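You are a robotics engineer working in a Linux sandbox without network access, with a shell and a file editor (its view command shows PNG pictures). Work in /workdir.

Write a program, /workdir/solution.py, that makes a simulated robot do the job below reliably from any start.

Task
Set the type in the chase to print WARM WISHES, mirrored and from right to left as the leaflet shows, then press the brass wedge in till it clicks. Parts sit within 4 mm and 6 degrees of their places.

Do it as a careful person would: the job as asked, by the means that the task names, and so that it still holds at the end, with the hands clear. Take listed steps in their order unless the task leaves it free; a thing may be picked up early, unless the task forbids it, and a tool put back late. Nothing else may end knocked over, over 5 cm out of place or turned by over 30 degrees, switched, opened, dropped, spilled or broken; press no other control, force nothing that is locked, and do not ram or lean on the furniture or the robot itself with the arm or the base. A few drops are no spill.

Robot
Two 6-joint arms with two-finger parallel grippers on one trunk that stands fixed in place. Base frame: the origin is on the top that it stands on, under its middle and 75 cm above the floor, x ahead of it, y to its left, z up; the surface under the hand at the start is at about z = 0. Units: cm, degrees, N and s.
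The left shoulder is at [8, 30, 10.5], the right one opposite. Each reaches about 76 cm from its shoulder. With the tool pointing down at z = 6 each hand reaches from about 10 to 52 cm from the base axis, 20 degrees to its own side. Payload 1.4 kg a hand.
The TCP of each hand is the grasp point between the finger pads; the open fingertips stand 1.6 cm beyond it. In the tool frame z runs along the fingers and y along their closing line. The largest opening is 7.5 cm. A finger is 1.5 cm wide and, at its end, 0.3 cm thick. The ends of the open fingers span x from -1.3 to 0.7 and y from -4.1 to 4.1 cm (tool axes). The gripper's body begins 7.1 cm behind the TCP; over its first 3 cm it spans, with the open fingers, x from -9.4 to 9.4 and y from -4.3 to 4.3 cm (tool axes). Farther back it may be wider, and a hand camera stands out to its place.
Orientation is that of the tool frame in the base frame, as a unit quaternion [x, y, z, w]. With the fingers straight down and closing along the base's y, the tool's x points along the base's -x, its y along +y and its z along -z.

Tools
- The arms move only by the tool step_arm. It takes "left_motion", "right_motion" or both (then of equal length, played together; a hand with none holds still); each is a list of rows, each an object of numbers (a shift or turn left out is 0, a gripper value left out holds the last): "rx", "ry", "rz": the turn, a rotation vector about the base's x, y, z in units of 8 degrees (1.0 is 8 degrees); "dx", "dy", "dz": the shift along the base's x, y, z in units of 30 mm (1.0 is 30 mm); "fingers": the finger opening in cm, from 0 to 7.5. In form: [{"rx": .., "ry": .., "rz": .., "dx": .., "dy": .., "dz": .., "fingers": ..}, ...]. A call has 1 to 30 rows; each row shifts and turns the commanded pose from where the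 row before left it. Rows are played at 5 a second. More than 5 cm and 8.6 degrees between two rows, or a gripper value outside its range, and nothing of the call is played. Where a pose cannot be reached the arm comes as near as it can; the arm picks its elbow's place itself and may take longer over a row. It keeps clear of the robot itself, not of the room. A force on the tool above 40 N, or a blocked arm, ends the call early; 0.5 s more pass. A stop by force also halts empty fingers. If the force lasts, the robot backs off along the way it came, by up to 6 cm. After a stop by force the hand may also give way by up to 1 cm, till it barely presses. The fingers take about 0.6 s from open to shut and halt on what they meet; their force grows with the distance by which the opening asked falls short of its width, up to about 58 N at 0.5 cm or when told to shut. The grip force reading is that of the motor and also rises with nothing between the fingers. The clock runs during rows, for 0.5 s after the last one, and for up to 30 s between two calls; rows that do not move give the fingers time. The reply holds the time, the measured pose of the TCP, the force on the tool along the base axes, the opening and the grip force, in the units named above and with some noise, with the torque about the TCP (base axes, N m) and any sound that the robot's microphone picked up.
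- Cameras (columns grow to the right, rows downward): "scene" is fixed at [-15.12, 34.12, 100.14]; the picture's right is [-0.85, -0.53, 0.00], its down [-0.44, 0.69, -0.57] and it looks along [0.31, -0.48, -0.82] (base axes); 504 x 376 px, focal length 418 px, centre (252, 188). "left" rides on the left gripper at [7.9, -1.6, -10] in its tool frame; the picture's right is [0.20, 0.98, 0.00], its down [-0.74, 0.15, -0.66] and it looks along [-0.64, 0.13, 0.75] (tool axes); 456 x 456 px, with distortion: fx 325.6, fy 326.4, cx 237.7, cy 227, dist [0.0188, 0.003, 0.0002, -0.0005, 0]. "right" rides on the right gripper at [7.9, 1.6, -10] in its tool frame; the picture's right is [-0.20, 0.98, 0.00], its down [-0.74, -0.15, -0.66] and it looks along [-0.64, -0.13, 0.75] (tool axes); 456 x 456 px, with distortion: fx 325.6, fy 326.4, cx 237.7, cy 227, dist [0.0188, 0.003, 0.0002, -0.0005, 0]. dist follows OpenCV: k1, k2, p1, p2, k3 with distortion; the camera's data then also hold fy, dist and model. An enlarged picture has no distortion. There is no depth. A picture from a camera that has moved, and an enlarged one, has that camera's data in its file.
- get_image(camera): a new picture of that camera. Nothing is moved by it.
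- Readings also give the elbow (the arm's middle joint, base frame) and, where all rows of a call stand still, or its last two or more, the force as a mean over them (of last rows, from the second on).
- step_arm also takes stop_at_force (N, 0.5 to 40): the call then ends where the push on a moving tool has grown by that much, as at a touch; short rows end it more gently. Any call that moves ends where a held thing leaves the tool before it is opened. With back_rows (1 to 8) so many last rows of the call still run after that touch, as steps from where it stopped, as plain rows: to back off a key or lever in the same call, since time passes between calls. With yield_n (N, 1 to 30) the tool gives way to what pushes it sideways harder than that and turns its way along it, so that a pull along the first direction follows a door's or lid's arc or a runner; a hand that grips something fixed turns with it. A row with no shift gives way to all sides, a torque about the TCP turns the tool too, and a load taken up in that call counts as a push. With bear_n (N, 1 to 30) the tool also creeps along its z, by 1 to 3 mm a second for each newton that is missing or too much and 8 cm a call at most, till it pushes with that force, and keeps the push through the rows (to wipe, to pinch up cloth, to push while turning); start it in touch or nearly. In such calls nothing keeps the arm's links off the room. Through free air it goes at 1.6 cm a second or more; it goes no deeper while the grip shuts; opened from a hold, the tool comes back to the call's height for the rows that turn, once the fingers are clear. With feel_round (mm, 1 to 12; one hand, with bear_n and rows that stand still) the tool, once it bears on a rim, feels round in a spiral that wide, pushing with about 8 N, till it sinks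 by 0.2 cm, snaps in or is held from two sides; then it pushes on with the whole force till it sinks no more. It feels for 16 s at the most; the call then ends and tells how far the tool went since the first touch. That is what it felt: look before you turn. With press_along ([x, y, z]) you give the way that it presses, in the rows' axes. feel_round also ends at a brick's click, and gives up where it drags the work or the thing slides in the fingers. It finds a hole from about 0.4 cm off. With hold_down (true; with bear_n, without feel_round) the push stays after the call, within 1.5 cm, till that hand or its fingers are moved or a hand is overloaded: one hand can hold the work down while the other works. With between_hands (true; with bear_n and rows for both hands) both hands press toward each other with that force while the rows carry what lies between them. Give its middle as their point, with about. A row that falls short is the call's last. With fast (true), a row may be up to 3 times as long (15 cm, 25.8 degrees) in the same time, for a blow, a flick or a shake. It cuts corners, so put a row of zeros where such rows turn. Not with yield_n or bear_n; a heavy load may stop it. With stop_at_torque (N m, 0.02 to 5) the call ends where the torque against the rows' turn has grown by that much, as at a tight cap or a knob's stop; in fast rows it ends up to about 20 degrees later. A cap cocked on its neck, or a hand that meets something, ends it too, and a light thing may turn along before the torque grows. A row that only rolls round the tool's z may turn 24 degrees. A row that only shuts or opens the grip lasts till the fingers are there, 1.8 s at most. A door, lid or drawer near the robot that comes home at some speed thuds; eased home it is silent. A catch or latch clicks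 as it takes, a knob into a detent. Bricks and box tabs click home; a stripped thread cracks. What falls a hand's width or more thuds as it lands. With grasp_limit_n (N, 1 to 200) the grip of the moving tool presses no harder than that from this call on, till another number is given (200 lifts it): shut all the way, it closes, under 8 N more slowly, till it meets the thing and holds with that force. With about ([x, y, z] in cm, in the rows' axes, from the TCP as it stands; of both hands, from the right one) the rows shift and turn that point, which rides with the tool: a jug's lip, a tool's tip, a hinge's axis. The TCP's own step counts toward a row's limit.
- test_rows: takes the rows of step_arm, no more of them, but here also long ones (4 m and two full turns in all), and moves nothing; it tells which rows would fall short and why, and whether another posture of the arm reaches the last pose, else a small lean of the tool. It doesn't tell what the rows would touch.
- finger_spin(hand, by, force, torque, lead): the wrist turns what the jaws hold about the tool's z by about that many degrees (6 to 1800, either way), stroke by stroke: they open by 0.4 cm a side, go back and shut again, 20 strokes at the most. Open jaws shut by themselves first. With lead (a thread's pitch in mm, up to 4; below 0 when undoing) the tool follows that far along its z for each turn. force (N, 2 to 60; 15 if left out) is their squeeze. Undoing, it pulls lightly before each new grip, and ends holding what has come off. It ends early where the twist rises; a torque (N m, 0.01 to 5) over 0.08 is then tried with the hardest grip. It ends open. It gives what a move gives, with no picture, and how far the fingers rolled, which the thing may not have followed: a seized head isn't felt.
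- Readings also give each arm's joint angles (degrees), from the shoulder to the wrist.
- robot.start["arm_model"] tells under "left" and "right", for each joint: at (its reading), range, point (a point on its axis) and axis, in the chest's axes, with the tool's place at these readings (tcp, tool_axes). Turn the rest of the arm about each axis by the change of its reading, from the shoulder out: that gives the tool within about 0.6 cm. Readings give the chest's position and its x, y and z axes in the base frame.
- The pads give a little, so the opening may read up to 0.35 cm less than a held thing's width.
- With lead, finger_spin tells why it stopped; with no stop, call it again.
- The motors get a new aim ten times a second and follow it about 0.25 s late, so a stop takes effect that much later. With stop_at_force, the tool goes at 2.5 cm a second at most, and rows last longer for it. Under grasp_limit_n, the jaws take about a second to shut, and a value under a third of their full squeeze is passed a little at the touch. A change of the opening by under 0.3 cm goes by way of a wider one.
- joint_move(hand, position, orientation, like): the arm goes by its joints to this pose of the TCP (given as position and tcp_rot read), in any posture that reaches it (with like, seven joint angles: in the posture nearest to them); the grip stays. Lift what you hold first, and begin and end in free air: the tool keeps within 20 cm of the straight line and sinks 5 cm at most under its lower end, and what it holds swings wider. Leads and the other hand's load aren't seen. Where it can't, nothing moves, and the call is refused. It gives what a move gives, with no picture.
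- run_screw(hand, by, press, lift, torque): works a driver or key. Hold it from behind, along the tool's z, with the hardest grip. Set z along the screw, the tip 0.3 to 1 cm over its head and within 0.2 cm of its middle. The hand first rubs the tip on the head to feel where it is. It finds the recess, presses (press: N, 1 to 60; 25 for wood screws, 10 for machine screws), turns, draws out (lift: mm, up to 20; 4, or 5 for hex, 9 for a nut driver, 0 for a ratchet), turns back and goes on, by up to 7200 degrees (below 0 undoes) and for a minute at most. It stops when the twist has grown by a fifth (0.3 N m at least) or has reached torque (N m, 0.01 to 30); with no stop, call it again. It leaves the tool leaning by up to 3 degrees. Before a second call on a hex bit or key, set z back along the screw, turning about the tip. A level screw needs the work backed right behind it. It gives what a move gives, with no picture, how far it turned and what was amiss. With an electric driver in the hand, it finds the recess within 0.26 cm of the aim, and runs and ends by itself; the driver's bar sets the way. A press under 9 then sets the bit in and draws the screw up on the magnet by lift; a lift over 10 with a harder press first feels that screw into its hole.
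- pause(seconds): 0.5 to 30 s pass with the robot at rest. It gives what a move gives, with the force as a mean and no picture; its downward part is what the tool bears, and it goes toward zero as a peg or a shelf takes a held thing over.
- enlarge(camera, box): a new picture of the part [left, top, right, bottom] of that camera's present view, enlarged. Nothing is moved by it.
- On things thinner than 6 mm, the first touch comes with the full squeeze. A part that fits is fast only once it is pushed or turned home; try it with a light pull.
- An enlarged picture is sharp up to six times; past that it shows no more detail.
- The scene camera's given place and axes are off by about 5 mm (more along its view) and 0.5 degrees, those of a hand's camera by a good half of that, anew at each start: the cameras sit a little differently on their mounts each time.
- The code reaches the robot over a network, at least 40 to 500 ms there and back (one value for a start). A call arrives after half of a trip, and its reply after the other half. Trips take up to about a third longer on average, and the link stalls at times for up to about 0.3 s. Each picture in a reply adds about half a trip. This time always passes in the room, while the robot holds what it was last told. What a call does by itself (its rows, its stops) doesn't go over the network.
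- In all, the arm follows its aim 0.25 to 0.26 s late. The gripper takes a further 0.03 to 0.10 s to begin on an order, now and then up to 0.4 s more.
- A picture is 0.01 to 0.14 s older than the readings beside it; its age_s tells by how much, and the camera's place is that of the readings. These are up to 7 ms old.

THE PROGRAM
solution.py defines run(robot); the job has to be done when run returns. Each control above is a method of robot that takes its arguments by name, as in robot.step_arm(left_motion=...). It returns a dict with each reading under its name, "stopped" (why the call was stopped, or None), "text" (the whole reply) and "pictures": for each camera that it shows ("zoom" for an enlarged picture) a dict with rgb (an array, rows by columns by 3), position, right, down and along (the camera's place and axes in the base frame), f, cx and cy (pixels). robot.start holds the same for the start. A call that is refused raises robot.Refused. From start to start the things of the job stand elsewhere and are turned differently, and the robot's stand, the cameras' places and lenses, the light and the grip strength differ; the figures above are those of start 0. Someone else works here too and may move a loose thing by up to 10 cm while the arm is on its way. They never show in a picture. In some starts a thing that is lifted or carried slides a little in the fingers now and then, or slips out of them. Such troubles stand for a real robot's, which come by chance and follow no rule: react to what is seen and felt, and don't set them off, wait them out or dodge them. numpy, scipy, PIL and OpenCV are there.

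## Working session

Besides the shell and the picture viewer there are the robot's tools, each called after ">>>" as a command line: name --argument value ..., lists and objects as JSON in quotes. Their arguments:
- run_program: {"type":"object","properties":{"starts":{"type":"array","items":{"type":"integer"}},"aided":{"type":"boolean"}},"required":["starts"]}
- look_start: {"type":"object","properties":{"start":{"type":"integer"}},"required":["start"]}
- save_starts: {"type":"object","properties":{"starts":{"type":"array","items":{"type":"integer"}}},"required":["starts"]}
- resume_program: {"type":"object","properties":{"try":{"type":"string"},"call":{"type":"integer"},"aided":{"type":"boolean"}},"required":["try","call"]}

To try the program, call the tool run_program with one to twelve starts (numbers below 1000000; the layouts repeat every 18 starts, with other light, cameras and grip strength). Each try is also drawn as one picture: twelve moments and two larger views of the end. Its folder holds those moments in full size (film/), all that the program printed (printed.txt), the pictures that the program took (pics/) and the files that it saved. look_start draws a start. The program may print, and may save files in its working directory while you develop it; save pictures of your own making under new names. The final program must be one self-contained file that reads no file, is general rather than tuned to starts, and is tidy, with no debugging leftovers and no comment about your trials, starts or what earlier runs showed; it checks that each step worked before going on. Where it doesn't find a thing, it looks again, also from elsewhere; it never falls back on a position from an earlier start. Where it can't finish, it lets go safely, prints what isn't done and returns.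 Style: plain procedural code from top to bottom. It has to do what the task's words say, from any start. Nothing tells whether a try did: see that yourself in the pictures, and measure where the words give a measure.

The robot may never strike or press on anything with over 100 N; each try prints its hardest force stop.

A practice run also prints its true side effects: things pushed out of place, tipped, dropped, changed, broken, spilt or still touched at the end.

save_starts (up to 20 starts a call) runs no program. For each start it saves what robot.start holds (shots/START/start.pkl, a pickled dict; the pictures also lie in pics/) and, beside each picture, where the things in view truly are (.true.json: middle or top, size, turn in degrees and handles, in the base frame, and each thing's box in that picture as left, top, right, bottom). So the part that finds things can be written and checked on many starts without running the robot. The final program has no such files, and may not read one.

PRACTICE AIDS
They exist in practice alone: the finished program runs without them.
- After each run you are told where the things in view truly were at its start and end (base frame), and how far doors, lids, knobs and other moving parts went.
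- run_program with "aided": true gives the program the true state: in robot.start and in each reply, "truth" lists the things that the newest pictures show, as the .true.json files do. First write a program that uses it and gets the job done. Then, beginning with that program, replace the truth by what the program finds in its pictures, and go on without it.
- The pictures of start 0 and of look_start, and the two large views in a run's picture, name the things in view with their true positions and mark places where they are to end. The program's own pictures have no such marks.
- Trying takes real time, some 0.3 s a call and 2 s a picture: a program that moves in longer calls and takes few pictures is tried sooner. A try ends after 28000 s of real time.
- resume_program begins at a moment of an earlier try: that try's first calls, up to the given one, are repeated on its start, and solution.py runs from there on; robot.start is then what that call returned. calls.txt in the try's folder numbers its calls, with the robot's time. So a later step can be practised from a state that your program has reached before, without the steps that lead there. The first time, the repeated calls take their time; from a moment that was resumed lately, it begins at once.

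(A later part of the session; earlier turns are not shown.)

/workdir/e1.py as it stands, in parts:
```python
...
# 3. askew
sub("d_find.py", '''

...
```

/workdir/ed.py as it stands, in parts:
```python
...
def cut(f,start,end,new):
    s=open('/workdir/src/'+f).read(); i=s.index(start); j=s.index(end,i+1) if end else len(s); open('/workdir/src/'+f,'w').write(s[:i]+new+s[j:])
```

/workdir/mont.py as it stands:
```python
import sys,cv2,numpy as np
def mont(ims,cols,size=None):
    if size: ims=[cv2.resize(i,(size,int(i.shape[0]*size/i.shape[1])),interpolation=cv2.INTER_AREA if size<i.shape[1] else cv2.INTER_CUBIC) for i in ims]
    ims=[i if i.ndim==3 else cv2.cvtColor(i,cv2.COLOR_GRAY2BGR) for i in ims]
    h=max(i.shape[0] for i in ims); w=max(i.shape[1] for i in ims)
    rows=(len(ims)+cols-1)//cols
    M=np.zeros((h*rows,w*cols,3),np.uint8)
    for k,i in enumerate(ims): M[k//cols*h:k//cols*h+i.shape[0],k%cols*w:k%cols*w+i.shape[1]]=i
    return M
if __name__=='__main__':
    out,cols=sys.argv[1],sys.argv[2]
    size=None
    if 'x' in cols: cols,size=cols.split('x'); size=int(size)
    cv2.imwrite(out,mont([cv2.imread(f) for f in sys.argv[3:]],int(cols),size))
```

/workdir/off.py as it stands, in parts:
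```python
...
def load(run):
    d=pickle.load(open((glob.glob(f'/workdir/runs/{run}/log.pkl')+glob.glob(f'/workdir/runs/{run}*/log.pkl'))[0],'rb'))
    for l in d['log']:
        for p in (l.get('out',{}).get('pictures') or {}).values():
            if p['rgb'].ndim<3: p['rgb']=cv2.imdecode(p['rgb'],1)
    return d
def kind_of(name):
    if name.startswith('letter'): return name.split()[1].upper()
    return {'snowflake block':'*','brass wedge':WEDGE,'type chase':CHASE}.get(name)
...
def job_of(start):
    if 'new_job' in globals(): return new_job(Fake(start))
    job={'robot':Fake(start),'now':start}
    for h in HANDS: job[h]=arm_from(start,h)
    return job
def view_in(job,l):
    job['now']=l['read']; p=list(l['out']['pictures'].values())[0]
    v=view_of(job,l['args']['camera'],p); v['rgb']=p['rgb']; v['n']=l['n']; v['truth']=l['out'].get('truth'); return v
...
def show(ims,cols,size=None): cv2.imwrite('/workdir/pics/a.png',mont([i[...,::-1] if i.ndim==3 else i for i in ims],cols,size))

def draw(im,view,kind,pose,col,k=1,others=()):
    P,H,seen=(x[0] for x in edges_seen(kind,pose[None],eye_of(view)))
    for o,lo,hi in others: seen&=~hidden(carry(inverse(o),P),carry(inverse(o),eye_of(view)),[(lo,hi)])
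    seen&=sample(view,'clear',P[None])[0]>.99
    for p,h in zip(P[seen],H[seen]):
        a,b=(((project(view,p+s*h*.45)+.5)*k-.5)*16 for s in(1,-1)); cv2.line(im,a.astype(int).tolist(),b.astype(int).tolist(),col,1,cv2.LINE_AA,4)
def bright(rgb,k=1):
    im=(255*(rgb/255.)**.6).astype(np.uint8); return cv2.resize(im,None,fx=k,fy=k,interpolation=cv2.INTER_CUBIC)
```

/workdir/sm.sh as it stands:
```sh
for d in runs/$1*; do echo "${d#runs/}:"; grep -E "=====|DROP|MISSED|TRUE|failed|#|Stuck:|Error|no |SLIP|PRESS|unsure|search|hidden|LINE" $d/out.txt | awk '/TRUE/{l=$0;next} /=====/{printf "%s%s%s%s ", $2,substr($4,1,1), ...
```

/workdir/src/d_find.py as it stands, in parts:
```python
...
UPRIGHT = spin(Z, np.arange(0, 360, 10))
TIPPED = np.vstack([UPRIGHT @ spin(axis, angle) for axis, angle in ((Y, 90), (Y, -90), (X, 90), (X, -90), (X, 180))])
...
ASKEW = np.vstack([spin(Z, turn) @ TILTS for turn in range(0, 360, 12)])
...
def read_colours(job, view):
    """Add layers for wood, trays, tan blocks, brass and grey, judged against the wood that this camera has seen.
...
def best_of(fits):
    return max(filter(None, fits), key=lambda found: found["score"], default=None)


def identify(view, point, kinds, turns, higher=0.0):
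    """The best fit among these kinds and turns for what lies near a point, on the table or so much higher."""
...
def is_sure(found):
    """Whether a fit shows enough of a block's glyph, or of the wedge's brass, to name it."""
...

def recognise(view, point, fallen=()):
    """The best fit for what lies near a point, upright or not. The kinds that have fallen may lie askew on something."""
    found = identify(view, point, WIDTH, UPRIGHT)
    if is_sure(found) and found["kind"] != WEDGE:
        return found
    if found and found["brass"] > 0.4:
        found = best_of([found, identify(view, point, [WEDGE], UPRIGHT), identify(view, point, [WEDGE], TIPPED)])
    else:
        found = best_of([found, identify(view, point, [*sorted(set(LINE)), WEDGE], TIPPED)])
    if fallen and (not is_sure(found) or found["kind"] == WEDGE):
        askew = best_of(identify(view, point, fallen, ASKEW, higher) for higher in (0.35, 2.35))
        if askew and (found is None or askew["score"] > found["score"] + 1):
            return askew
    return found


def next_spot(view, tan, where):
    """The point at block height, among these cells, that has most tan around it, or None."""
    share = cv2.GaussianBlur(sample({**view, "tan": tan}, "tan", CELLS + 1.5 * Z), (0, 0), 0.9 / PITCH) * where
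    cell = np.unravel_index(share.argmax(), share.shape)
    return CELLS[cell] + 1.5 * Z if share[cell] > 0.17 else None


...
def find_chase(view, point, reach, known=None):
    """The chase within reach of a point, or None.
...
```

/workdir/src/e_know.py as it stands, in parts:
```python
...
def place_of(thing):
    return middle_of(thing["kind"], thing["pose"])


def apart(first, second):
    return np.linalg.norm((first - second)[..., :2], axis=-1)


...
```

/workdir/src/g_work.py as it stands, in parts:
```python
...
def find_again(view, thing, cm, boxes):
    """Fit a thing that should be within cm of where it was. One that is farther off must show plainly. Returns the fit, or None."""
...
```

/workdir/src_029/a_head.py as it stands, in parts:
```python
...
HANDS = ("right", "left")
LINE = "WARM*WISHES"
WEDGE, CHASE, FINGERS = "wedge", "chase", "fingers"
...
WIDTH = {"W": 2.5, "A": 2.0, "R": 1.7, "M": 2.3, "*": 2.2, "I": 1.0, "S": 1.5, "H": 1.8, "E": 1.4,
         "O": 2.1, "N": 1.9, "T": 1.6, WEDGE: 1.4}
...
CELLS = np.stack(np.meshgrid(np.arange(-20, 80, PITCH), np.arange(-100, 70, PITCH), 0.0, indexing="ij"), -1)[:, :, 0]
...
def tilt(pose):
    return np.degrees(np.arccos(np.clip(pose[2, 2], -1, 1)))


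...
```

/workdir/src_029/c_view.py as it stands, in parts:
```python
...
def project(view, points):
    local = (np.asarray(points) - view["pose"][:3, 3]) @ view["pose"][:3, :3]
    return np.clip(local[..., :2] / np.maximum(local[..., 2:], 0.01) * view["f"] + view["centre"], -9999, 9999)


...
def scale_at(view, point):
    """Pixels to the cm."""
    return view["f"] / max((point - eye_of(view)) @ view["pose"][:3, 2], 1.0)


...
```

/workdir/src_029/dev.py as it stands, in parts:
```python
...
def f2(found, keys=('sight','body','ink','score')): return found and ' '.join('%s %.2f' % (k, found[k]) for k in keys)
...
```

```bash
cd /workdir && cat > t50.py <<'EOF'
import off
from off import *
off.say=lambda *a: None
off.f2=lambda found, keys=('sight','body','ink','score'): found and ' '.join('%s %.2f' % (k, found[k]) for k in keys)
d=load('029_start93'); job=job_of(d['start'])
for h in HANDS: job[h].update({k:d['job'][h][k] for k in ('slack','lens')})
job['wood tones']=d['job']['wood tones']
ims=[]
for l in d['log']:
    if l['n'] in (89,93,110) and l['out'].get('pictures'):
        v=view_in(job,l); read_colours(job,v)
        t=[x for x in v['truth'] if kind_of(x['name'])=='A'][0]
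        p=np.array(t['centre']); 
        spot=next_spot(v,v['tan'],apart(CELLS,p)<3.5)
        t0=time.time(); f=recognise(v,spot,['A']); 
        print(l['n'],scale_at(v,spot),spot,p,t['tilt'],f['kind'],off.f2(f,('sight','body','ink','like','score','tan')),is_sure(f),place_of(f),tilt(f['pose']),time.time()-t0)
        im=bright(v['rgb']); draw(im,v,f['kind'],f['pose'],(0,255,0)); ims.append(im)
show(ims,3)
EOF
python t50.py
cat > t51.py <<'EOF'
import off
from off import *
off.say=lambda *a: None
import itertools
_r=off.refit
best=[]
def r(view,kind,*a,**k):
    f=_r(view,kind,*a,**k)
    if kind==CHASE and f: best.append(f)
    return f
off.refit=r
for run in sorted(glob.glob('runs/02[789]_start*')):
    d=load(run[5:]); job=job_of(d['start']); out=[]
    for h in HANDS: job[h].update({k:d['job'][h][k] for k in ('lens',)})
    for l in d['log'][:40]:
        if not l['out'].get('pictures'): continue
        v=view_in(job,l); c=[x for x in v['truth'] or [] if 'chase' in x['name']]
        if not c: continue
        p=np.array(c[0]['centre'])
        q=project(v,p)
        if (q<60).any() or (q>np.array(v['rgb'].shape[1::-1])-60).any(): continue
        if v['camera']!='scene' and (scale_at(v,p)>16): continue
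        read_colours(job,v); best.clear()
        f=find_chase(v,p*(X+Y),9)
        b=best_of(best)
        out.append('%s%d %s %.2f/%.0f'%(v['camera'][0],scale_at(v,p),'-' if f is None else 'S' if f['sure'] else 'u',b['body'] if b else 0,b['score'] if b else 0))
        if v['camera']!='scene': break
    print(run[5:],' | '.join(out),flush=True)
EOF
python t51.py
```

```text
89 18.92523501699787 [31.  -3.5  1.5] [30.1 -4.2  2.6] 35 A sight 1.00 body 0.73 ink 0.62 like 0.86 score 6.08 tan 0.48 True [30.1  -3.73  1.58] 5.560678970736311 0.1187734603881836
93 36.13818869972971 [30.5 -3.   1.5] [30.1 -4.2  2.6] 35 A sight 1.00 body 0.83 ink 0.65 like 0.68 score 8.42 tan 0.80 True [30.13 -3.61  2.76] 36.0901432111288 1.7624704837799072
110 35.94391176842496 [31.  -4.   1.5] [30.1 -4.2  2.6] 35 A sight 1.00 body 0.93 ink 0.83 like 0.95 score 12.37 tan 0.73 True [30.25 -4.01  2.71] 35.80139557817623 1.5944318771362305
027_start56 s3 S 0.80/80 | s9 S 0.87/97 | s10 S 0.84/87 | r11 u 0.82/72
027_start58 s4 S 0.85/94 | s9 u 0.88/74 | s9 S 0.88/102 | r11 u 0.79/66
027_start59 s4 S 0.81/75 | s9 S 0.84/82 | s10 u 0.85/61 | r14 S 0.81/77
027_start60 s4 S 0.76/68 | s8 S 0.79/76 | s7 S 0.81/80 | r11 u 0.78/64
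027_start63 s2 u 0.76/68 | s10 S 0.83/86 | r11 u 0.83/73
027_start67 s2 - 0.66/28 | s9 u 0.82/52 | r11 S 0.87/84
027_start68 s3 S 0.93/116 | s9 S 0.89/105 | r11 S 0.86/87
027_start69 s3 S 0.83/88 | r11 u 0.82/71
028_start72 s3 S 0.78/74 | s9 S 0.79/76 | s10 S 0.79/74 | r11 S 0.75/64
028_start73 s3 S 0.82/85 | s9 S 0.86/94 | s8 S 0.83/79 | s10 u 0.86/80 | r11 u 0.75/53
028_start75 s3 S 0.84/89 | s9 u 0.76/60 | s10 S 0.74/63 | r11 u 0.77/66
028_start79 s4 u 0.69/46 | s7 S 0.83/77 | s5 u 0.76/67 | s10 S 0.82/76 | l10 - 0.63/18
028_start80 s4 S 0.80/79 | s9 S 0.80/80 | s7 S 0.81/82 | s10 S 0.79/77 | r14 S 0.78/64
028_start82 s4 S 0.87/96 | s9 S 0.88/76 | s10 u 0.86/71 | r11 u 0.83/72
028_start83 s4 S 0.80/48 | s9 S 0.84/55 | r11 u 0.85/73
028_start84 s4 S 0.85/91 | s7 S 0.82/82 | s9 S 0.77/68 | s8 S 0.78/64 | r11 u 0.81/73
029_start100 s4 S 0.85/92 | s8 S 0.85/93 | s8 S 0.85/93 | r11 u 0.80/66
029_start90 s2 S 0.72/56 | s9 S 0.80/74 | s10 S 0.78/71 | r11 S 0.76/65
029_start91 s3 S 0.78/74 | s10 S 0.82/83 | s10 S 0.80/73 | r11 S 0.75/56
029_start93 s3 S 0.80/78 | s9 u 0.83/79 | s10 S 0.83/83 | r11 S 0.81/69
029_start94 s3 S 0.78/73 | s10 u 0.78/64 | r11 u 0.78/67
029_start95 s3 S 0.79/78 | s9 S 0.83/86 | r14 S 0.80/70
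029_start97 s4 S 0.83/87 | s9 S 0.73/60 | s8 S 0.76/69 | s10 u 0.74/50 | s9 S 0.75/61 | s7 S 0.77/72 | r10 S 0.74/63
029_start99 s3 S 0.70/49 | s10 S 0.81/78 | r11 u 0.77/56
```

View /workdir/pics/a.png

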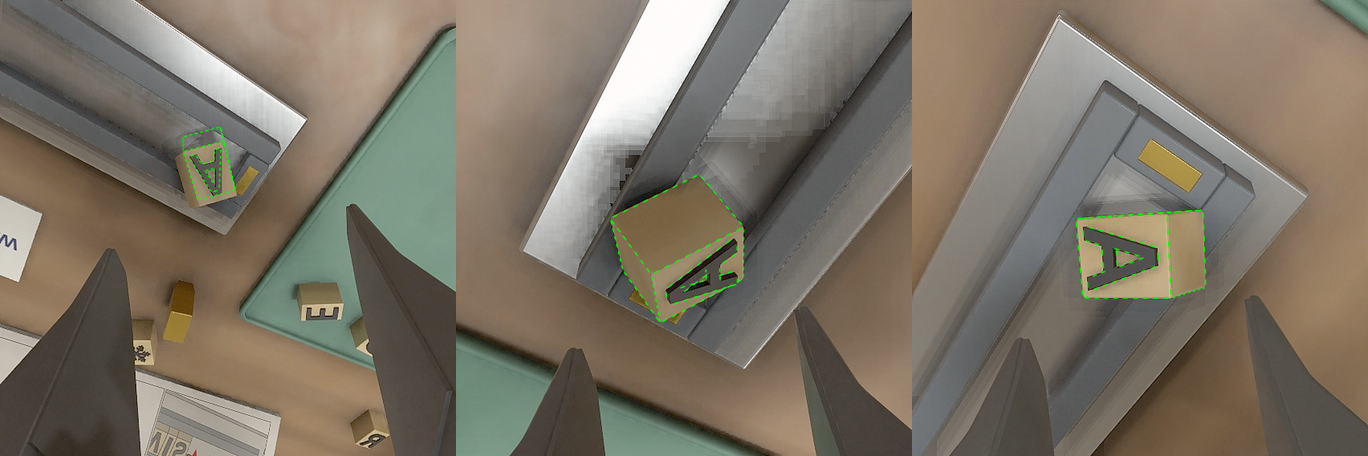

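```bash
cd /workdir && cat > e2.py <<'EOF'
from ed import *
cut("d_find.py", "def recognise(view, point, fallen=()):", "def next_spot(", '''def recognise(view, point, fallen=()):
    """The best fit for what lies near a point, upright or not. The kinds that have fallen may lie askew on something."""
    found = identify(view, point, WIDTH, UPRIGHT)
    if not is_sure(found) or found["kind"] == WEDGE:
        if found and found["brass"] > 0.4:
            found = best_of([found, identify(view, point, [WEDGE], UPRIGHT), identify(view, point, [WEDGE], TIPPED)])
        else:
            found = best_of([found, identify(view, point, [*sorted(set(LINE)), WEDGE], TIPPED)])
    if fallen and (not is_sure(found) or found["kind"] in fallen):
        askew = best_of(identify(view, point, fallen, ASKEW, higher) for higher in (0.35, 2.35))
        if askew and (found is None or askew["score"] > found["score"] + 1):
            return askew
    return found


''')
EOF
python e2.py; python t50.py; cat > t52.py <<'EOF'
import off
from off import *
off.say=print
off.f2=lambda found, keys=('sight','body','ink','score'): found and ' '.join('%s %.2f' % (k, found[k]) for k in keys)
d=load('029_start94'); job=job_of(d['start'])
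for h in HANDS: job[h].update({k:d['job'][h][k] for k in ('slack','lens')})
job['wood tones']=d['job']['wood tones']
for F in d['fits']:
    if F['kind']=='S' and F['n'] in (652,674):
        l=[l for l in d['log'] if l['n']==F['n']][0]
        v=view_in(job,l); v['pose']=F['cam']; read_colours(job,v)
        print(F['n'],F['spread']); f=find_again(v,{'kind':'S','pose':F['prior']},0.6,F['others']); print(f is not None)
EOF
python t52.py; sh mk.sh
```

```text
89 18.92523501699787 [31.  -3.5  1.5] [30.1 -4.2  2.6] 35 A sight 1.00 body 0.91 ink 0.87 like 0.91 score 12.19 tan 0.65 True [30.28 -3.78  2.72] 36.954327008209575 1.4514048099517822
93 36.13818869972971 [30.5 -3.   1.5] [30.1 -4.2  2.6] 35 A sight 1.00 body 0.83 ink 0.65 like 0.68 score 8.42 tan 0.80 True [30.13 -3.61  2.76] 36.0901432111288 1.582592248916626
110 35.94391176842496 [31.  -4.   1.5] [30.1 -4.2  2.6] 35 A sight 1.00 body 0.93 ink 0.83 like 0.95 score 12.37 tan 0.73 True [30.25 -4.01  2.71] 35.80139557817623 1.4437735080718994
652 [0.6 0.6 0.9 4.  4.  4. ]
   sight S sight 1.00 body 0.52 ink 0.84 like 0.89 score 3.71 tan 0.55 brass 0.00 [ 0.2   0.1   0.14 -0.61  0.25  0.8 ]
True
674 [0.6 0.6 0.9 4.  4.  4. ]
   sight S sight 1.00 body 0.47 ink 0.22 like 0.42 score -2.62 tan 0.40 brass 0.00 [ 0.33 -0.04  1.47 -0.1  -2.13  0.32]
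   sight wider S sight 0.73 body 0.72 ink 0.86 like 0.84 score 5.89 tan 0.55 brass 0.00 [ 0.09  0.83  0.87  1.04 -0.14 -0.5 ]
True
```

>>> run_program --starts '[94,99,112,103,110,105,113,114]' --aided true

```text
start 94: the program ran to its end; ended at 917 s after 740 calls; force stops 0; side effects: none; picture: runs/030_start94/film.png
truly, at the start (base frame, cm): type chase middle [23.0, -3.0, 0.9], turned -85.0 degrees; letter w block middle [43.5, -4.4, 1.4], turned 64.0 degrees; letter a block middle [43.2, -32.9, 1.2], turned -175.0 degrees; letter r block middle [47.2, 23.8, 1.2], turned 73.0 degrees; letter m block middle [16.4, -36.4, 1.2], turned -144.0 degrees; snowflake block middle [35.6, 36.9, 1.2], turned 167.0 degrees; letter w block middle [35.5, -32.6, 1.6], turned -111.0 degrees; letter i block middle [15.7, 15.6, 1.2], turned 66.0 degrees; letter s block middle [35.8, -9.9, 1.2], turned 122.0 degrees; letter h block middle [36.1, 2.2, 1.2], turned -92.0 degrees; letter e block middle [44.0, 31.7, 1.2], turned 111.0 degrees; letter s block middle [13.1, -29.5, 1.2], turned 16.0 degrees; letter o block middle [35.5, 21.5, 1.6], turned -96.0 degrees; letter t block middle [28.5, -28.2, 1.6], turned -95.0 degrees; red type tray middle [28.5, -28.2, 0.4], turned -97.0 degrees; green type tray middle [29.5, 21.5, 0.4], turned -90.0 degrees
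truly, at the end (base frame, cm): type chase middle [23.0, -3.0, 0.9], turned -85.0 degrees; letter w block middle [22.9, -2.2, 2.0], turned -85.0 degrees; letter a block middle [23.7, -10.6, 2.0], turned -85.0 degrees; letter r block middle [23.5, -8.7, 2.0], turned -85.0 degrees; letter m block middle [23.3, -6.7, 2.0], turned -85.0 degrees; snowflake block middle [23.1, -4.5, 2.0], turned 95.0 degrees; letter w block middle [23.9, -12.8, 2.0], turned -85.0 degrees; letter i block middle [22.8, -0.4, 2.0], turned 95.0 degrees; letter s block middle [22.2, 5.5, 2.0], turned -85.0 degrees; letter h block middle [22.5, 2.5, 2.0], turned -85.0 degrees; letter e block middle [22.3, 4.1, 2.0], turned -85.0 degrees; letter s block middle [22.6, 0.8, 2.0], turned -85.0 degrees; brass wedge middle [22.0, 7.3, 2.4], turned -86.0 degrees; letter n block middle [23.5, 21.5, 1.6], turned -94.0 degrees; printed proof card middle [42.3, -8.4, 0.1], turned -89.0 degrees; green type tray middle [29.5, 21.5, 0.4], turned -90.0 degrees
The line is set and the wedge has clicked home.
1183

start 99: the program ran to its end; ended at 3180 s after 1179 calls; force stops 0; side effects: mini word2 broken; mini word2 was pushed out of place; picture: runs/030_start99/film.png
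truly, at the start (base frame, cm): type chase middle [30.5, -22.2, 0.9], turned -87.0 degrees; letter w block middle [43.6, 4.3, 1.2], turned -120.0 degrees; letter a block middle [18.9, -25.0, 1.2], turned 136.0 degrees; letter r block middle [44.1, -17.9, 1.2], turned -115.0 degrees; letter m block middle [44.5, -31.8, 1.3], turned 149.0 degrees; snowflake block middle [31.1, 4.0, 1.6], turned 151.0 degrees; letter w block middle [14.8, -47.7, 1.2], turned -3.0 degrees; letter i block middle [53.2, 7.2, 1.2], turned -73.0 degrees; letter s block middle [13.7, -27.6, 1.2], turned 83.0 degrees; letter h block middle [14.2, -55.2, 1.2], turned 103.0 degrees; letter e block middle [11.9, -7.6, 1.2], turned 3.0 degrees; letter s block middle [40.4, -33.4, 1.4], turned 176.0 degrees; brass wedge middle [38.7, -13.1, 1.6], turned 118.0 degrees; printed proof card middle [40.5, -30.2, 0.1], turned -90.0 degrees; round album tag middle [44.5, 24.0, 1.8], turned -86.0 degrees; snowflake stud middle [32.8, 29.5, 0.4], turned -90.0 degrees
truly, at the end (base frame, cm): type chase middle [30.6, -22.3, 0.9], turned -87.0 degrees; letter a block middle [30.9, -29.8, 2.0], turned -88.0 degrees; letter w block middle [31.0, -32.1, 2.0], turned -87.0 degrees; letter h block middle [14.2, -55.2, 1.2], turned 103.0 degrees; letter e block middle [11.9, -7.6, 1.2], turned 3.0 degrees; letter s block middle [40.4, -33.4, 1.4], turned 176.0 degrees; brass wedge middle [38.7, -13.1, 1.6], turned 118.0 degrees; yellow word plate middle [16.3, -0.2, 0.4], turned -81.0 degrees; letter n block middle [23.6, 6.2, 1.6], turned -94.0 degrees; green type tray middle [29.6, 6.3, 0.4], turned -90.0 degrees; letter o block middle [35.6, 6.3, 1.6], turned -96.0 degrees; album back board middle [27.0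, 55.0, 3.8], turned -90.0 degrees; thumb nut middle [22.5, 41.5, 0.7], turned -90.0 degrees; thumb nut middle [28.5, 41.5, 0.7], turned -90.0 degrees; white word plate middle [21.0, 36.0, 0.4], turned -87.0 degrees; pink word plate middle [26.0, 36.0, 0.4], turned -94.0 degrees
Stopped: no part I is to be found. Not done: I S H E S wedge
4820

start 112: the program ran to its end; ended at 1190 s after 729 calls; force stops 0; side effects: none; picture: runs/030_start112/film.png
truly, at the start (base frame, cm): type chase middle [23.0, -3.0, 0.9], turned -85.0 degrees; letter w block middle [43.5, -4.4, 1.4], turned 64.0 degrees; letter a block middle [43.2, -32.9, 1.2], turned -175.0 degrees; letter r block middle [47.2, 23.8, 1.2], turned 73.0 degrees; letter m block middle [16.4, -36.4, 1.2], turned -144.0 degrees; snowflake block middle [35.6, 36.9, 1.2], turned 167.0 degrees; letter w block middle [35.5, -32.6, 1.6], turned -111.0 degrees; letter i block middle [15.7, 15.6, 1.2], turned 66.0 degrees; letter s block middle [35.8, -9.9, 1.2], turned 122.0 degrees; letter h block middle [36.1, 2.2, 1.2], turned -92.0 degrees; letter e block middle [44.0, 31.7, 1.2], turned 111.0 degrees; letter s block middle [13.1, -29.5, 1.2], turned 16.0 degrees; brass wedge middle [40.3, 8.5, 1.6], turned -76.0 degrees; letter o block middle [35.5, 21.5, 1.6], turned -96.0 degrees; letter t block middle [28.5, -28.2, 1.6], turned -95.0 degrees; red type tray middle [28.5, -28.2, 0.4], turned -97.0 degrees
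truly, at the end (base frame, cm): type chase middle [23.0, -3.0, 0.9], turned -85.0 degrees; letter w block middle [22.9, -2.1, 2.0], turned -85.0 degrees; letter a block middle [23.6, -10.6, 2.0], turned -85.0 degrees; letter r block middle [23.5, -8.7, 2.0], turned -85.0 degrees; letter m block middle [23.3, -6.7, 2.0], turned -85.0 degrees; snowflake block middle [23.1, -4.5, 2.0], turned 95.0 degrees; letter w block middle [23.9, -12.8, 2.0], turned -85.0 degrees; letter i block middle [22.7, -0.4, 2.0], turned 95.0 degrees; letter s block middle [22.6, 0.8, 2.0], turned -85.0 degrees; letter h block middle [22.5, 2.5, 2.0], turned -85.0 degrees; letter e block middle [22.3, 4.1, 2.0], turned -84.0 degrees; letter s block middle [22.2, 5.7, 2.0], turned -83.0 degrees; brass wedge middle [22.0, 7.3, 2.4], turned -85.0 degrees; letter n block middle [23.5, 21.5, 1.6], turned -94.0 degrees; printed proof card middle [42.3, -8.4, 0.1], turned -89.0 degrees; green type tray middle [29.5, 21.5, 0.4], turned -90.0 degrees
The line is set and the wedge has clicked home.
1400

start 103: the program ran to its end; ended at 752 s after 658 calls; force stops 0; side effects: none; picture: runs/030_start103/film.png
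truly, at the start (base frame, cm): type chase middle [18.8, -47.8, 0.9], turned 173.0 degrees; letter w block middle [15.1, -30.3, 1.2], turned -77.0 degrees; letter a block middle [15.6, -57.8, 1.2], turned -86.0 degrees; letter r block middle [13.1, -16.0, 1.2], turned -97.0 degrees; snowflake block middle [43.6, -37.5, 1.2], turned 116.0 degrees; letter s block middle [31.0, -37.0, 1.2], turned 177.0 degrees; letter h block middle [28.0, -56.6, 1.2], turned 45.0 degrees; letter e block middle [38.0, -33.3, 1.2], turned -146.0 degrees; brass wedge middle [42.7, -30.7, 1.6], turned -10.0 degrees; blue album page middle [44.5, 35.0, 2.0], turned -89.0 degrees; page rest middle [44.5, 35.0, 0.7], turned -90.0 degrees; teal album cover middle [44.5, 19.5, 2.3], turned -91.0 degrees; letter o block middle [35.5, -18.5, 1.6], turned -96.0 degrees; album back board middle [27.0, 35.0, 3.8], turned -90.0 degrees; thumb nut middle [28.5, 21.5, 0.7], turned -90.0 degrees; green type tray middle [29.5, -18.5, 0.4], turned -90.0 degrees
truly, at the end (base frame, cm): type chase middle [18.8, -47.8, 0.9], turned 173.0 degrees; letter w block middle [9.1, -46.7, 2.0], turned 173.0 degrees; letter a block middle [11.3, -46.9, 2.0], turned 173.0 degrees; letter r block middle [13.1, -47.2, 2.0], turned 173.0 degrees; letter m block middle [15.1, -47.4, 2.0], turned 173.0 degrees; snowflake block middle [17.3, -47.7, 2.0], turned 173.0 degrees; letter w block middle [19.7, -48.0, 2.0], turned 173.0 degrees; letter i block middle [21.4, -48.2, 2.0], turned -7.0 degrees; letter s block middle [22.7, -48.3, 2.0], turned 173.0 degrees; letter h block middle [24.3, -48.5, 2.0], turned 173.0 degrees; letter e block middle [25.9, -48.7, 2.0], turned 173.0 degrees; letter s block middle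 [27.3, -48.8, 2.0], turned 173.0 degrees; brass wedge middle [29.1, -49.0, 2.4], turned -6.0 degrees; blue album page middle [44.5, 35.0, 2.0], turned -89.0 degrees; page rest middle [44.5, 35.0, 0.7], turned -90.0 degrees; teal album cover middle [44.5, 19.5, 2.3], turned -91.0 degrees
The line is set and the wedge has clicked home.
1067

start 110: the program ran to its end; ended at 8072 s after 1901 calls; force stops 0; side effects: mini word2 broken; mini word2 was pushed out of place; picture: runs/030_start110/film.png
truly, at the start (base frame, cm): type chase middle [30.4, -25.9, 1.0], turned -2.0 degrees; letter w block middle [51.6, 1.1, 1.2], turned 108.0 degrees; letter a block middle [23.4, -44.5, 1.6], turned -35.0 degrees; letter r block middle [34.0, 8.4, 1.2], turned -112.0 degrees; letter m block middle [35.4, -53.0, 1.6], turned -81.0 degrees; snowflake block middle [26.3, -10.0, 1.2], turned -46.0 degrees; letter w block middle [27.4, -34.6, 1.2], turned -89.0 degrees; letter i block middle [44.3, -16.9, 1.2], turned 12.0 degrees; letter s block middle [32.5, -36.5, 1.2], turned 158.0 degrees; letter h block middle [46.6, -52.3, 1.2], turned 52.0 degrees; letter e block middle [24.5, 15.7, 0.7], turned 76.0 degrees; letter s block middle [10.8, -49.1, 1.2], turned 152.0 degrees; brass wedge middle [34.4, -15.1, 1.6], turned -136.0 degrees; round album tag middle [44.5, 24.0, 1.8], turned -86.0 degrees; printed proof card middle [40.7, -27.4, 0.1], turned -91.0 degrees; snowflake stud middle [32.8, 29.5, 0.4], turned -90.0 degrees
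truly, at the end (base frame, cm): type chase middle [31.3, -25.8, 1.0], turned -2.0 degrees; letter w block middle [41.1, -26.1, 2.1], turned -2.0 degrees; letter a block middle [38.8, -26.0, 2.1], turned -2.0 degrees; letter r block middle [37.0, -26.0, 2.1], turned -2.0 degrees; letter m block middle [35.0, -25.9, 2.1], turned -2.0 degrees; letter s block middle [32.5, -36.5, 1.2], turned 158.0 degrees; letter h block middle [46.6, -52.3, 1.2], turned 52.0 degrees; letter e block middle [24.5, 15.7, 0.7], turned 76.0 degrees; brass wedge middle [34.4, -15.1, 1.6], turned -136.0 degrees; letter t block middle [31.4, -49.5, 1.6], turned -87.0 degrees; red type tray middle [31.4, -49.5, 0.4], turned -89.0 degrees; printed proof card middle [41.5, -27.3, 0.1], turned -91.0 degrees; green type tray middle [19.6, 3.9, 0.4], turned -92.0 degrees; type leaflet middle [58.2, -25.9, 13.3], turned -90.0 degrees; letter o block middle [25.5, 3.7, 1.6], turned -98.0 degrees; paper rose middle [21.5, 23.0, 0.8], turned -90.0 degrees
Stopped: no part I is to be found. Not done: I S H E S wedge
12738

start 105: the program ran to its end; ended at 953 s after 761 calls; force stops 0; side effects: none; picture: runs/030_start105/film.png
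truly, at the start (base frame, cm): type chase middle [27.9, -12.3, 0.9], turned -88.0 degrees; letter w block middle [36.2, -5.4, 1.2], turned -27.0 degrees; letter a block middle [18.2, -3.6, 1.2], turned -123.0 degrees; letter r block middle [43.2, 13.1, 1.2], turned -31.0 degrees; letter m block middle [40.3, -22.9, 1.4], turned 2.0 degrees; snowflake block middle [31.5, 15.8, 1.6], turned -134.0 degrees; letter w block middle [36.8, -35.7, 1.6], turned 155.0 degrees; letter i block middle [38.2, 23.5, 1.2], turned 105.0 degrees; letter s block middle [11.7, -41.3, 1.2], turned 103.0 degrees; letter h block middle [39.2, -30.0, 1.6], turned 156.0 degrees; letter e block middle [41.4, -5.8, 1.2], turned -34.0 degrees; letter s block middle [18.2, -41.4, 1.2], turned -145.0 degrees; brass wedge middle [45.3, -9.1, 0.7], turned -130.0 degrees; round album tag middle [44.5, 34.0, 1.8], turned -86.0 degrees; paper leaf spray middle [31.0, 32.5, 1.1], turned -90.0 degrees; leaf rest middle [31.0, 32.5, 0.4], turned -90.0 degrees
truly, at the end (base frame, cm): type chase middle [27.9, -12.3, 0.9], turned -88.0 degrees; letter w block middle [28.2, -22.1, 2.0], turned -88.0 degrees; letter a block middle [28.1, -19.8, 2.0], turned -88.0 degrees; letter r block middle [28.0, -18.0, 2.0], turned -88.0 degrees; letter m block middle [28.0, -16.0, 2.0], turned -88.0 degrees; snowflake block middle [27.9, -13.7, 2.0], turned 92.0 degrees; letter w block middle [27.8, -11.4, 2.0], turned -88.0 degrees; letter i block middle [27.8, -9.6, 2.0], turned 92.0 degrees; letter s block middle [27.6, -3.7, 2.0], turned -89.0 degrees; letter h block middle [27.7, -6.7, 2.0], turned -88.0 degrees; letter e block middle [27.6, -5.1, 2.0], turned -89.0 degrees; letter s block middle [27.8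, -8.4, 2.0], turned -88.0 degrees; brass wedge middle [27.6, -1.9, 2.4], turned -89.0 degrees; paper leaf spray middle [31.0, 32.5, 1.1], turned -90.0 degrees; paper rose middle [21.5, 33.0, 0.8], turned -90.0 degrees; leaf rest middle [31.0, 32.5, 0.4], turned -90.0 degrees
The line is set and the wedge has clicked home.
1306

start 113: the program ran to its end; ended at 1794 s after 854 calls; force stops 0; side effects: none; picture: runs/030_start113/film.png
truly, at the start (base frame, cm): type chase middle [17.5, -18.7, 0.9], turned 89.0 degrees; letter a block middle [39.0, -34.8, 1.2], turned 10.0 degrees; letter r block middle [32.8, -1.8, 1.6], turned -53.0 degrees; letter m block middle [29.1, -24.7, 1.2], turned -79.0 degrees; snowflake block middle [31.7, -10.3, 1.2], turned -28.0 degrees; letter w block middle [28.9, -56.8, 1.2], turned -175.0 degrees; letter i block middle [26.2, -18.0, 1.2], turned 49.0 degrees; letter s block middle [30.7, -18.0, 1.2], turned 124.0 degrees; letter h block middle [3.5, -48.2, 1.2], turned 67.0 degrees; letter e block middle [10.7, -2.8, 1.2], turned -159.0 degrees; letter s block middle [28.5, -30.1, 1.2], turned -155.0 degrees; brass wedge middle [25.4, -8.9, 1.6], turned -77.0 degrees; round album tag middle [39.5, 29.0, 1.8], turned -86.0 degrees; type leaflet middle [52.8, -23.7, 13.3], turned -88.0 degrees; printed proof card middle [35.5, -23.0, 0.1], turned -93.0 degrees; snowflake stud middle [27.8, 34.5, 0.4], turned -90.0 degrees
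truly, at the end (base frame, cm): type chase middle [17.5, -18.7, 0.9], turned 89.0 degrees; letter w block middle [17.7, -8.9, 2.0], turned 89.0 degrees; letter a block middle [17.6, -11.2, 2.0], turned 89.0 degrees; letter r block middle [17.7, -13.0, 2.0], turned 89.0 degrees; letter m block middle [17.6, -15.0, 2.0], turned 89.0 degrees; snowflake block middle [17.6, -17.3, 2.0], turned -91.0 degrees; letter w block middle [-13.6, -10.3, 1.2], turned -23.0 degrees; letter i block middle [26.2, -18.0, 1.2], turned 49.0 degrees; letter s block middle [30.7, -18.0, 1.2], turned 124.0 degrees; letter h block middle [3.5, -48.2, 1.2], turned 67.0 degrees; letter e block middle [10.7, -2.8, 1.2], turned -159.0 degrees; letter s block middle [28.5, -30.1, 1.2], turned -155.0 degrees; brass wedge middle [25.4, -8.9, 1.6], turned -77.0 degrees; paper leaf spray middle [26.0, 27.5, 1.1], turned -90.0 degrees; leaf rest middle [26.0, 27.5, 0.4], turned -90.0 degrees; paper rose middle [16.5, 28.0, 0.8], turned -90.0 degrees
Stopped: no part W is to be found. Not done: W I S H E S wedge
1993

start 114: the program ran to its end; ended at 1406 s after 898 calls; force stops 0; side effects: none; picture: runs/030_start114/film.png
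truly, at the start (base frame, cm): type chase middle [26.5, -3.5, 0.9], turned -90.0 degrees; letter w block middle [40.2, 35.2, 1.2], turned -167.0 degrees; letter a block middle [14.2, -29.0, 1.2], turned 129.0 degrees; letter r block middle [36.2, 1.0, 1.2], turned 0.0 degrees; letter m block middle [30.5, -41.9, 1.2], turned 28.0 degrees; snowflake block middle [30.7, 33.3, 1.2], turned 25.0 degrees; letter w block middle [41.3, 3.7, 1.2], turned -123.0 degrees; letter i block middle [42.4, 12.3, 1.2], turned -42.0 degrees; letter s block middle [11.2, -13.1, 1.2], turned 56.0 degrees; letter h block middle [16.1, -4.0, 1.2], turned -41.0 degrees; letter e block middle [36.5, -8.5, 1.3], turned 80.0 degrees; letter s block middle [16.1, -19.3, 1.2], turned -98.0 degrees; brass wedge middle [41.8, -3.4, 1.8], turned -21.0 degrees; letter o block middle [35.5, 21.5, 1.6], turned -96.0 degrees; letter t block middle [29.5, -28.5, 1.6], turned -88.0 degrees; red type tray middle [29.5, -28.5, 0.4], turned -90.0 degrees
truly, at the end (base frame, cm): type chase middle [26.5, -3.5, 0.9], turned -90.0 degrees; letter w block middle [26.5, -2.6, 2.0], turned -90.0 degrees; letter a block middle [26.5, -11.1, 2.0], turned -90.0 degrees; letter r block middle [26.5, -9.2, 2.0], turned -90.0 degrees; letter m block middle [26.5, -7.2, 2.0], turned -90.0 degrees; snowflake block middle [26.5, -5.0, 2.0], turned -90.0 degrees; letter w block middle [26.5, -13.3, 2.0], turned -90.0 degrees; letter i block middle [26.5, -0.9, 2.0], turned -90.0 degrees; letter s block middle [26.5, 0.4, 2.0], turned -90.0 degrees; letter h block middle [26.5, 2.0, 2.0], turned -90.0 degrees; letter e block middle [26.5, 3.6, 2.0], turned -90.0 degrees; letter s block middle [26.5, 5.1, 2.0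], turned -90.0 degrees; brass wedge middle [26.5, 6.8, 2.4], turned -90.0 degrees; printed proof card middle [40.3, -10.3, 0.1], turned -88.0 degrees; letter t block middle [29.5, -28.5, 1.6], turned -88.0 degrees; red type tray middle [29.5, -28.5, 0.4], turned -90.0 degrees
The line is set and the wedge has clicked home.
1728
```

```bash
cd /workdir; sh sm.sh 030 | sed 's/{ HELD PRESS[^}]*}/HP/' | cut -c1-700; for s in 99 110; do echo "== $s"; grep -n "=====" runs/030_start$s/out.txt | cut -c1-150 | tail -n +6 | head -14; done
```

```text
030_start103:
Wr-31>put Wr0 usAr0 Rr-12 Mr14 *r26 Wr0>put Wr0 Ir0 Sr26 PICK Sr0 Hr0 PICK Hr0 Er0 Sr26>put PICK Sr36>put Sr0 wedger14 SNAP HP 
TRUE chase [18.8, -47.8, 0.9] 173.0:  W(9.8) A(7.6) R(5.7) M(3.7) *(1.5) W(-0.9) I(-2.6,y-180) S(-3.9) H(-5.5) E(-7.2) S(-8.6) wedge(-10.4,2.4,y-179)
030_start105:
Wr0 Ar0 Rl26 Mr0>put Mr0 *l14 uusWr0 Il14 MISS Sr0 Hr14 Er0 Sr0>put Sr0 wedger-12>put wedger43>put wedgel-31>put PICK wedger0 MISS MISS SNAP 
TRUE chase [27.9, -12.3, 0.9] -88.0:  W(9.8) A(7.5) R(5.7) M(3.7) *(1.4,y-180) W(-0.9) I(-2.7,y-180) S(-8.6,y-1) H(-5.6) E(-7.2,y-1) S(-3.9) wedge(-10.4,2.4,y-1)
030_start110:
Wl26>put { # 40 step_arm None ["left hand out of reach, approached as far as the arm can: row 6 (row 6: the arm can't ta} Wr0>put Wr14 Ar-12>put Ar0 Rl0>put Rr0 Mr43 { no room to set it} SET Mr14 *r0 Wr0 Ir26 bSET uuuuNOPLAN sNOPLAN sNOPLAN suuuuusssssssssuussssIl-12>put PICK Il0>put PICK suuuuIl26>put PICK uuuuuuuuuuuuuuuuuuu{ hidden sight 1.00 body 0.50 score 0.23 tan 0.84 sight 1.00 body 0.50 ink 0.00 score 0.23} suIl-12>put PICK Il-31>put PICK Il36>put PICK uuuIl0>put { # 718 step_arm stopped in row 3 (left hand): the held thing left the tool; the commanded pose is now the meas} PICK uuuuuuuuuuuuuuuuuuuuuuuuuuuuuuuusuuuuuuuuuuuuuuuuuuuuuuuuuuuuuuuuussssssussssuuuuuuuuuuuuuuuuuuuuuuuuuuuu
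TRUE chase [31.3, -25.8, 1.0] -2.0:  W(9.8) A(7.5) R(5.7) M(3.7) *(1.4) W(-0.9) I(-4.3,1.3,y-180,t90)
030_start112:
Wr-12 Ar14 Rl-24>put Rr0 ssMr0 *l26 Wr26>put uWl14 Ir14 Sl43>put Sr14 PICK uSr0 Hr14 El0>put El0 Sr14 wedgel14 SNAP HP 
TRUE chase [23.0, -3.0, 0.9] -85.0:  W(-0.9) A(7.6) R(5.7) M(3.7) *(1.5,y-180) W(9.8) I(-2.6,y-180) S(-3.8) H(-5.5) E(-7.1,y1) S(-8.7,y2) wedge(-10.3,2.4)
030_start113:
uussssssNOPLAN sWr43>put sb{ # 75 step_arm None ['right hand out of reach, approached as far as the arm can: row 3 (row 3: joint 4, 6 at i} sWl0>put Wr0 Ar26>put uAr0 Rr0 Mr0 *r0 PICK u*l26 MISS uuusssssusssssssussussuussssssssssssss{ # 533 step_arm None ['left hand out of reach, approached as far as the arm can: row 16 (row 16: joint 4 at it} usssussssusuusssssssssssussssssssssssuussssssssssssssssuussssssssssssssssssussssuussssssssssussssssussssssssus
TRUE chase [17.5, -18.7, 0.9] 89.0:  W(9.8) A(7.5) R(5.7) M(3.7) *(1.4,y-180)
030_start114:
Wr26 Al-31>put HOVER Ar-12>put Ar0>put Ar0 Rl14 ussMr43>put ssssuussssssssssusssssssuuuuuuuuuuuuuuuuussssssssssssssuMr0 *l14 Wl0>put Wl14 Il26 Sr0>put Sl0 Hl0 Er14>put El0 { # 800 step_arm stopped in row 3 (left hand): the held thing left the tool; the commanded pose is now the meas} Sl26 wedgel26 SNAP HP 
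TRUE chase [26.5, -3.5, 0.9] -90.0:  W(-0.9) A(7.6) R(5.7) M(3.7) *(1.5) W(9.8) I(-2.6) S(-3.9) H(-5.5) E(-7.1) S(-8.6) wedge(-10.3,2.4)
030_start94:
Wr0 Ar14 Rl0>put Rr0 uMr-12>put Mr0 *l0 Wr-24>put Wr14 Ir14 Sr-12>put Sr14 Hl14 El0 PICK uuEl14 Sr14 uwedgel14 SNAP HP 
TRUE chase [23.0, -3.0, 0.9] -85.0:  W(-0.8) A(7.6) R(5.7) M(3.7) *(1.5,y-180) W(9.8) I(-2.6,y-180) S(-8.5) H(-5.5) E(-7.1) S(-3.8)
030_start99:
Wr0 Ar0 Rr26 { # 155 step_arm None ['right hand out of reach, approached as far as the arm can: row 6 (row 6: joint 6 at its} { # 157 step_arm None ['right hand out of reach, approached as far as the arm can: row 1 (row 1: joint 6 at its} { # 158 step_arm None ['right hand out of reach, approached as far as the arm can: row 1 (row 1: joint 6 at its} Mr36 { no room to set it} SET Mr0 *r0 Wr26 Il36 SET uussssssssoosssssusssssssssssussssssssssussssssssuIl26 PICK Il-12>put PICK uuuussuIl0>put PICK Il0>put PICK uuuIl26 PICK Il0>put PICK uuIl0>put PICK Il14>put PICK uuuuuuuuuuuuuuuuuuuuuuuuuuuu{ hidden sight 1.00 body 0.62 score 2.23 tan 0.85 sight 1.00 body 0.62 ink 0.00 score 2.23} ssuIl-31>put 
TRUE chase [30.6, -22.3, 0.9] -87.0:  W(-1.3) A(7.5,y-1) R(5.6) M(3.6) *(1.1,y-180) W(9.8) I(-3.2,y4)
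== 99
210:===== * 245 right 0  cam -1.0 face 0 [31.48  3.66  1.43] True 289
252:===== W 290 right 26  cam 1.0 face 0 [43.88  4.    0.89] True 346
308:===== I 343 left 36  cam 1.0 face 0 [53.34  6.46  0.81] True 397
413:===== I 502 left 26  cam 1.0 face 0 [30.7  36.14  1.33] True 783
417:===== I 514 left -12  cam 1.0 face 0 [30.49 36.11  0.17] (array([16. ,  0.5]), 0) 797
428:===== I 542 left 0  cam -1.0 face 0 [30.62 35.95  1.14] (array([16. ,  0.5]), 0) 871
434:===== I 558 left 0  cam 1.0 face 0 [30.74 36.44  1.8 ] (array([16. ,  0.5]), 0) 896
441:===== I 574 left 26  cam 1.0 face 0 [30.6  36.54  1.41] True 950
445:===== I 586 left 0  cam 1.0 face 0 [30.58 36.42  1.4 ] (array([16. ,  0.5]), 0) 971
453:===== I 606 left 0  cam 1.0 face 0 [30.52 36.56  1.41] (array([16. ,  0.5]), 0) 1018
459:===== I 623 left 14  cam -1.0 face 0 [30.73 35.97  0.46] (array([16. ,  0.5]), 0) 1045
495:===== I 709 left -31  cam -1.0 face 0 [30.22 36.37  1.49] (array([16. ,  0.5]), 0) 1421
514:===== I 752 left 26  cam 1.0 face 0 [30.48 36.51  1.32] (array([16. ,  0.5]), 0) 1545
518:===== I 762 left 0  cam -1.0 face 0 [30.48 36.51  1.32] (array([16. ,  0.5]), 0) 1566
== 110
114:===== R 189 left 0  cam 1.0 face 0 [34.43  8.72  1.21] (array([19.5, -8.5]), 0) 280
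121:===== R 212 right 0  cam -1.0 face 0 [19.47 -8.53  1.66] True 322
164:===== M 262 right 43  cam -1.0 face 0 [ 34.05 -53.88   1.8 ] True 389
177:===== M 293 right 14  cam -1.0 face 0 [ 38.32 -36.3    1.14] True 444
220:===== * 337 right 0  cam -1.0 face 0 [ 26.47 -10.23   1.12] True 491
262:===== W 379 right 0  cam -1.0 face 0 [ 28.89 -16.76   1.16] True 534
304:===== I 424 right 26  cam -1.0 face 0 [ 44.23 -17.65   1.1 ] True 581
389:===== I 561 left -12  cam -1.0 face 0 [30.61 36.43  1.42] (array([31.5, -4.5]), 0) 908
395:===== I 576 left 0  cam -1.0 face 0 [30.8  36.74  2.16] (array([32.5, 10. ]), 0) 929
404:===== I 599 left 26  cam -1.0 face 0 [30.51 36.69  1.73] (array([28.5, -8.5]), 0) 986
430:===== I 667 left -12  cam 1.0 face 0 [30.46 36.87  1.67] (array([31.5, -4.5]), 0) 1286
436:===== I 683 left -31  cam 1.0 face 0 [30.78 36.34  0.72] (array([31.5, -4.5]), 0) 1311
440:===== I 693 left 36  cam -1.0 face 0 [30.63 36.84  1.42] (array([28.5, -8.5]), 0) 1334
447:===== I 709 left 0 LOOSE cam -1.0 face 0 [30.49 36.78  1.55] (array([32.21,  7.85]), 0) 1391
```

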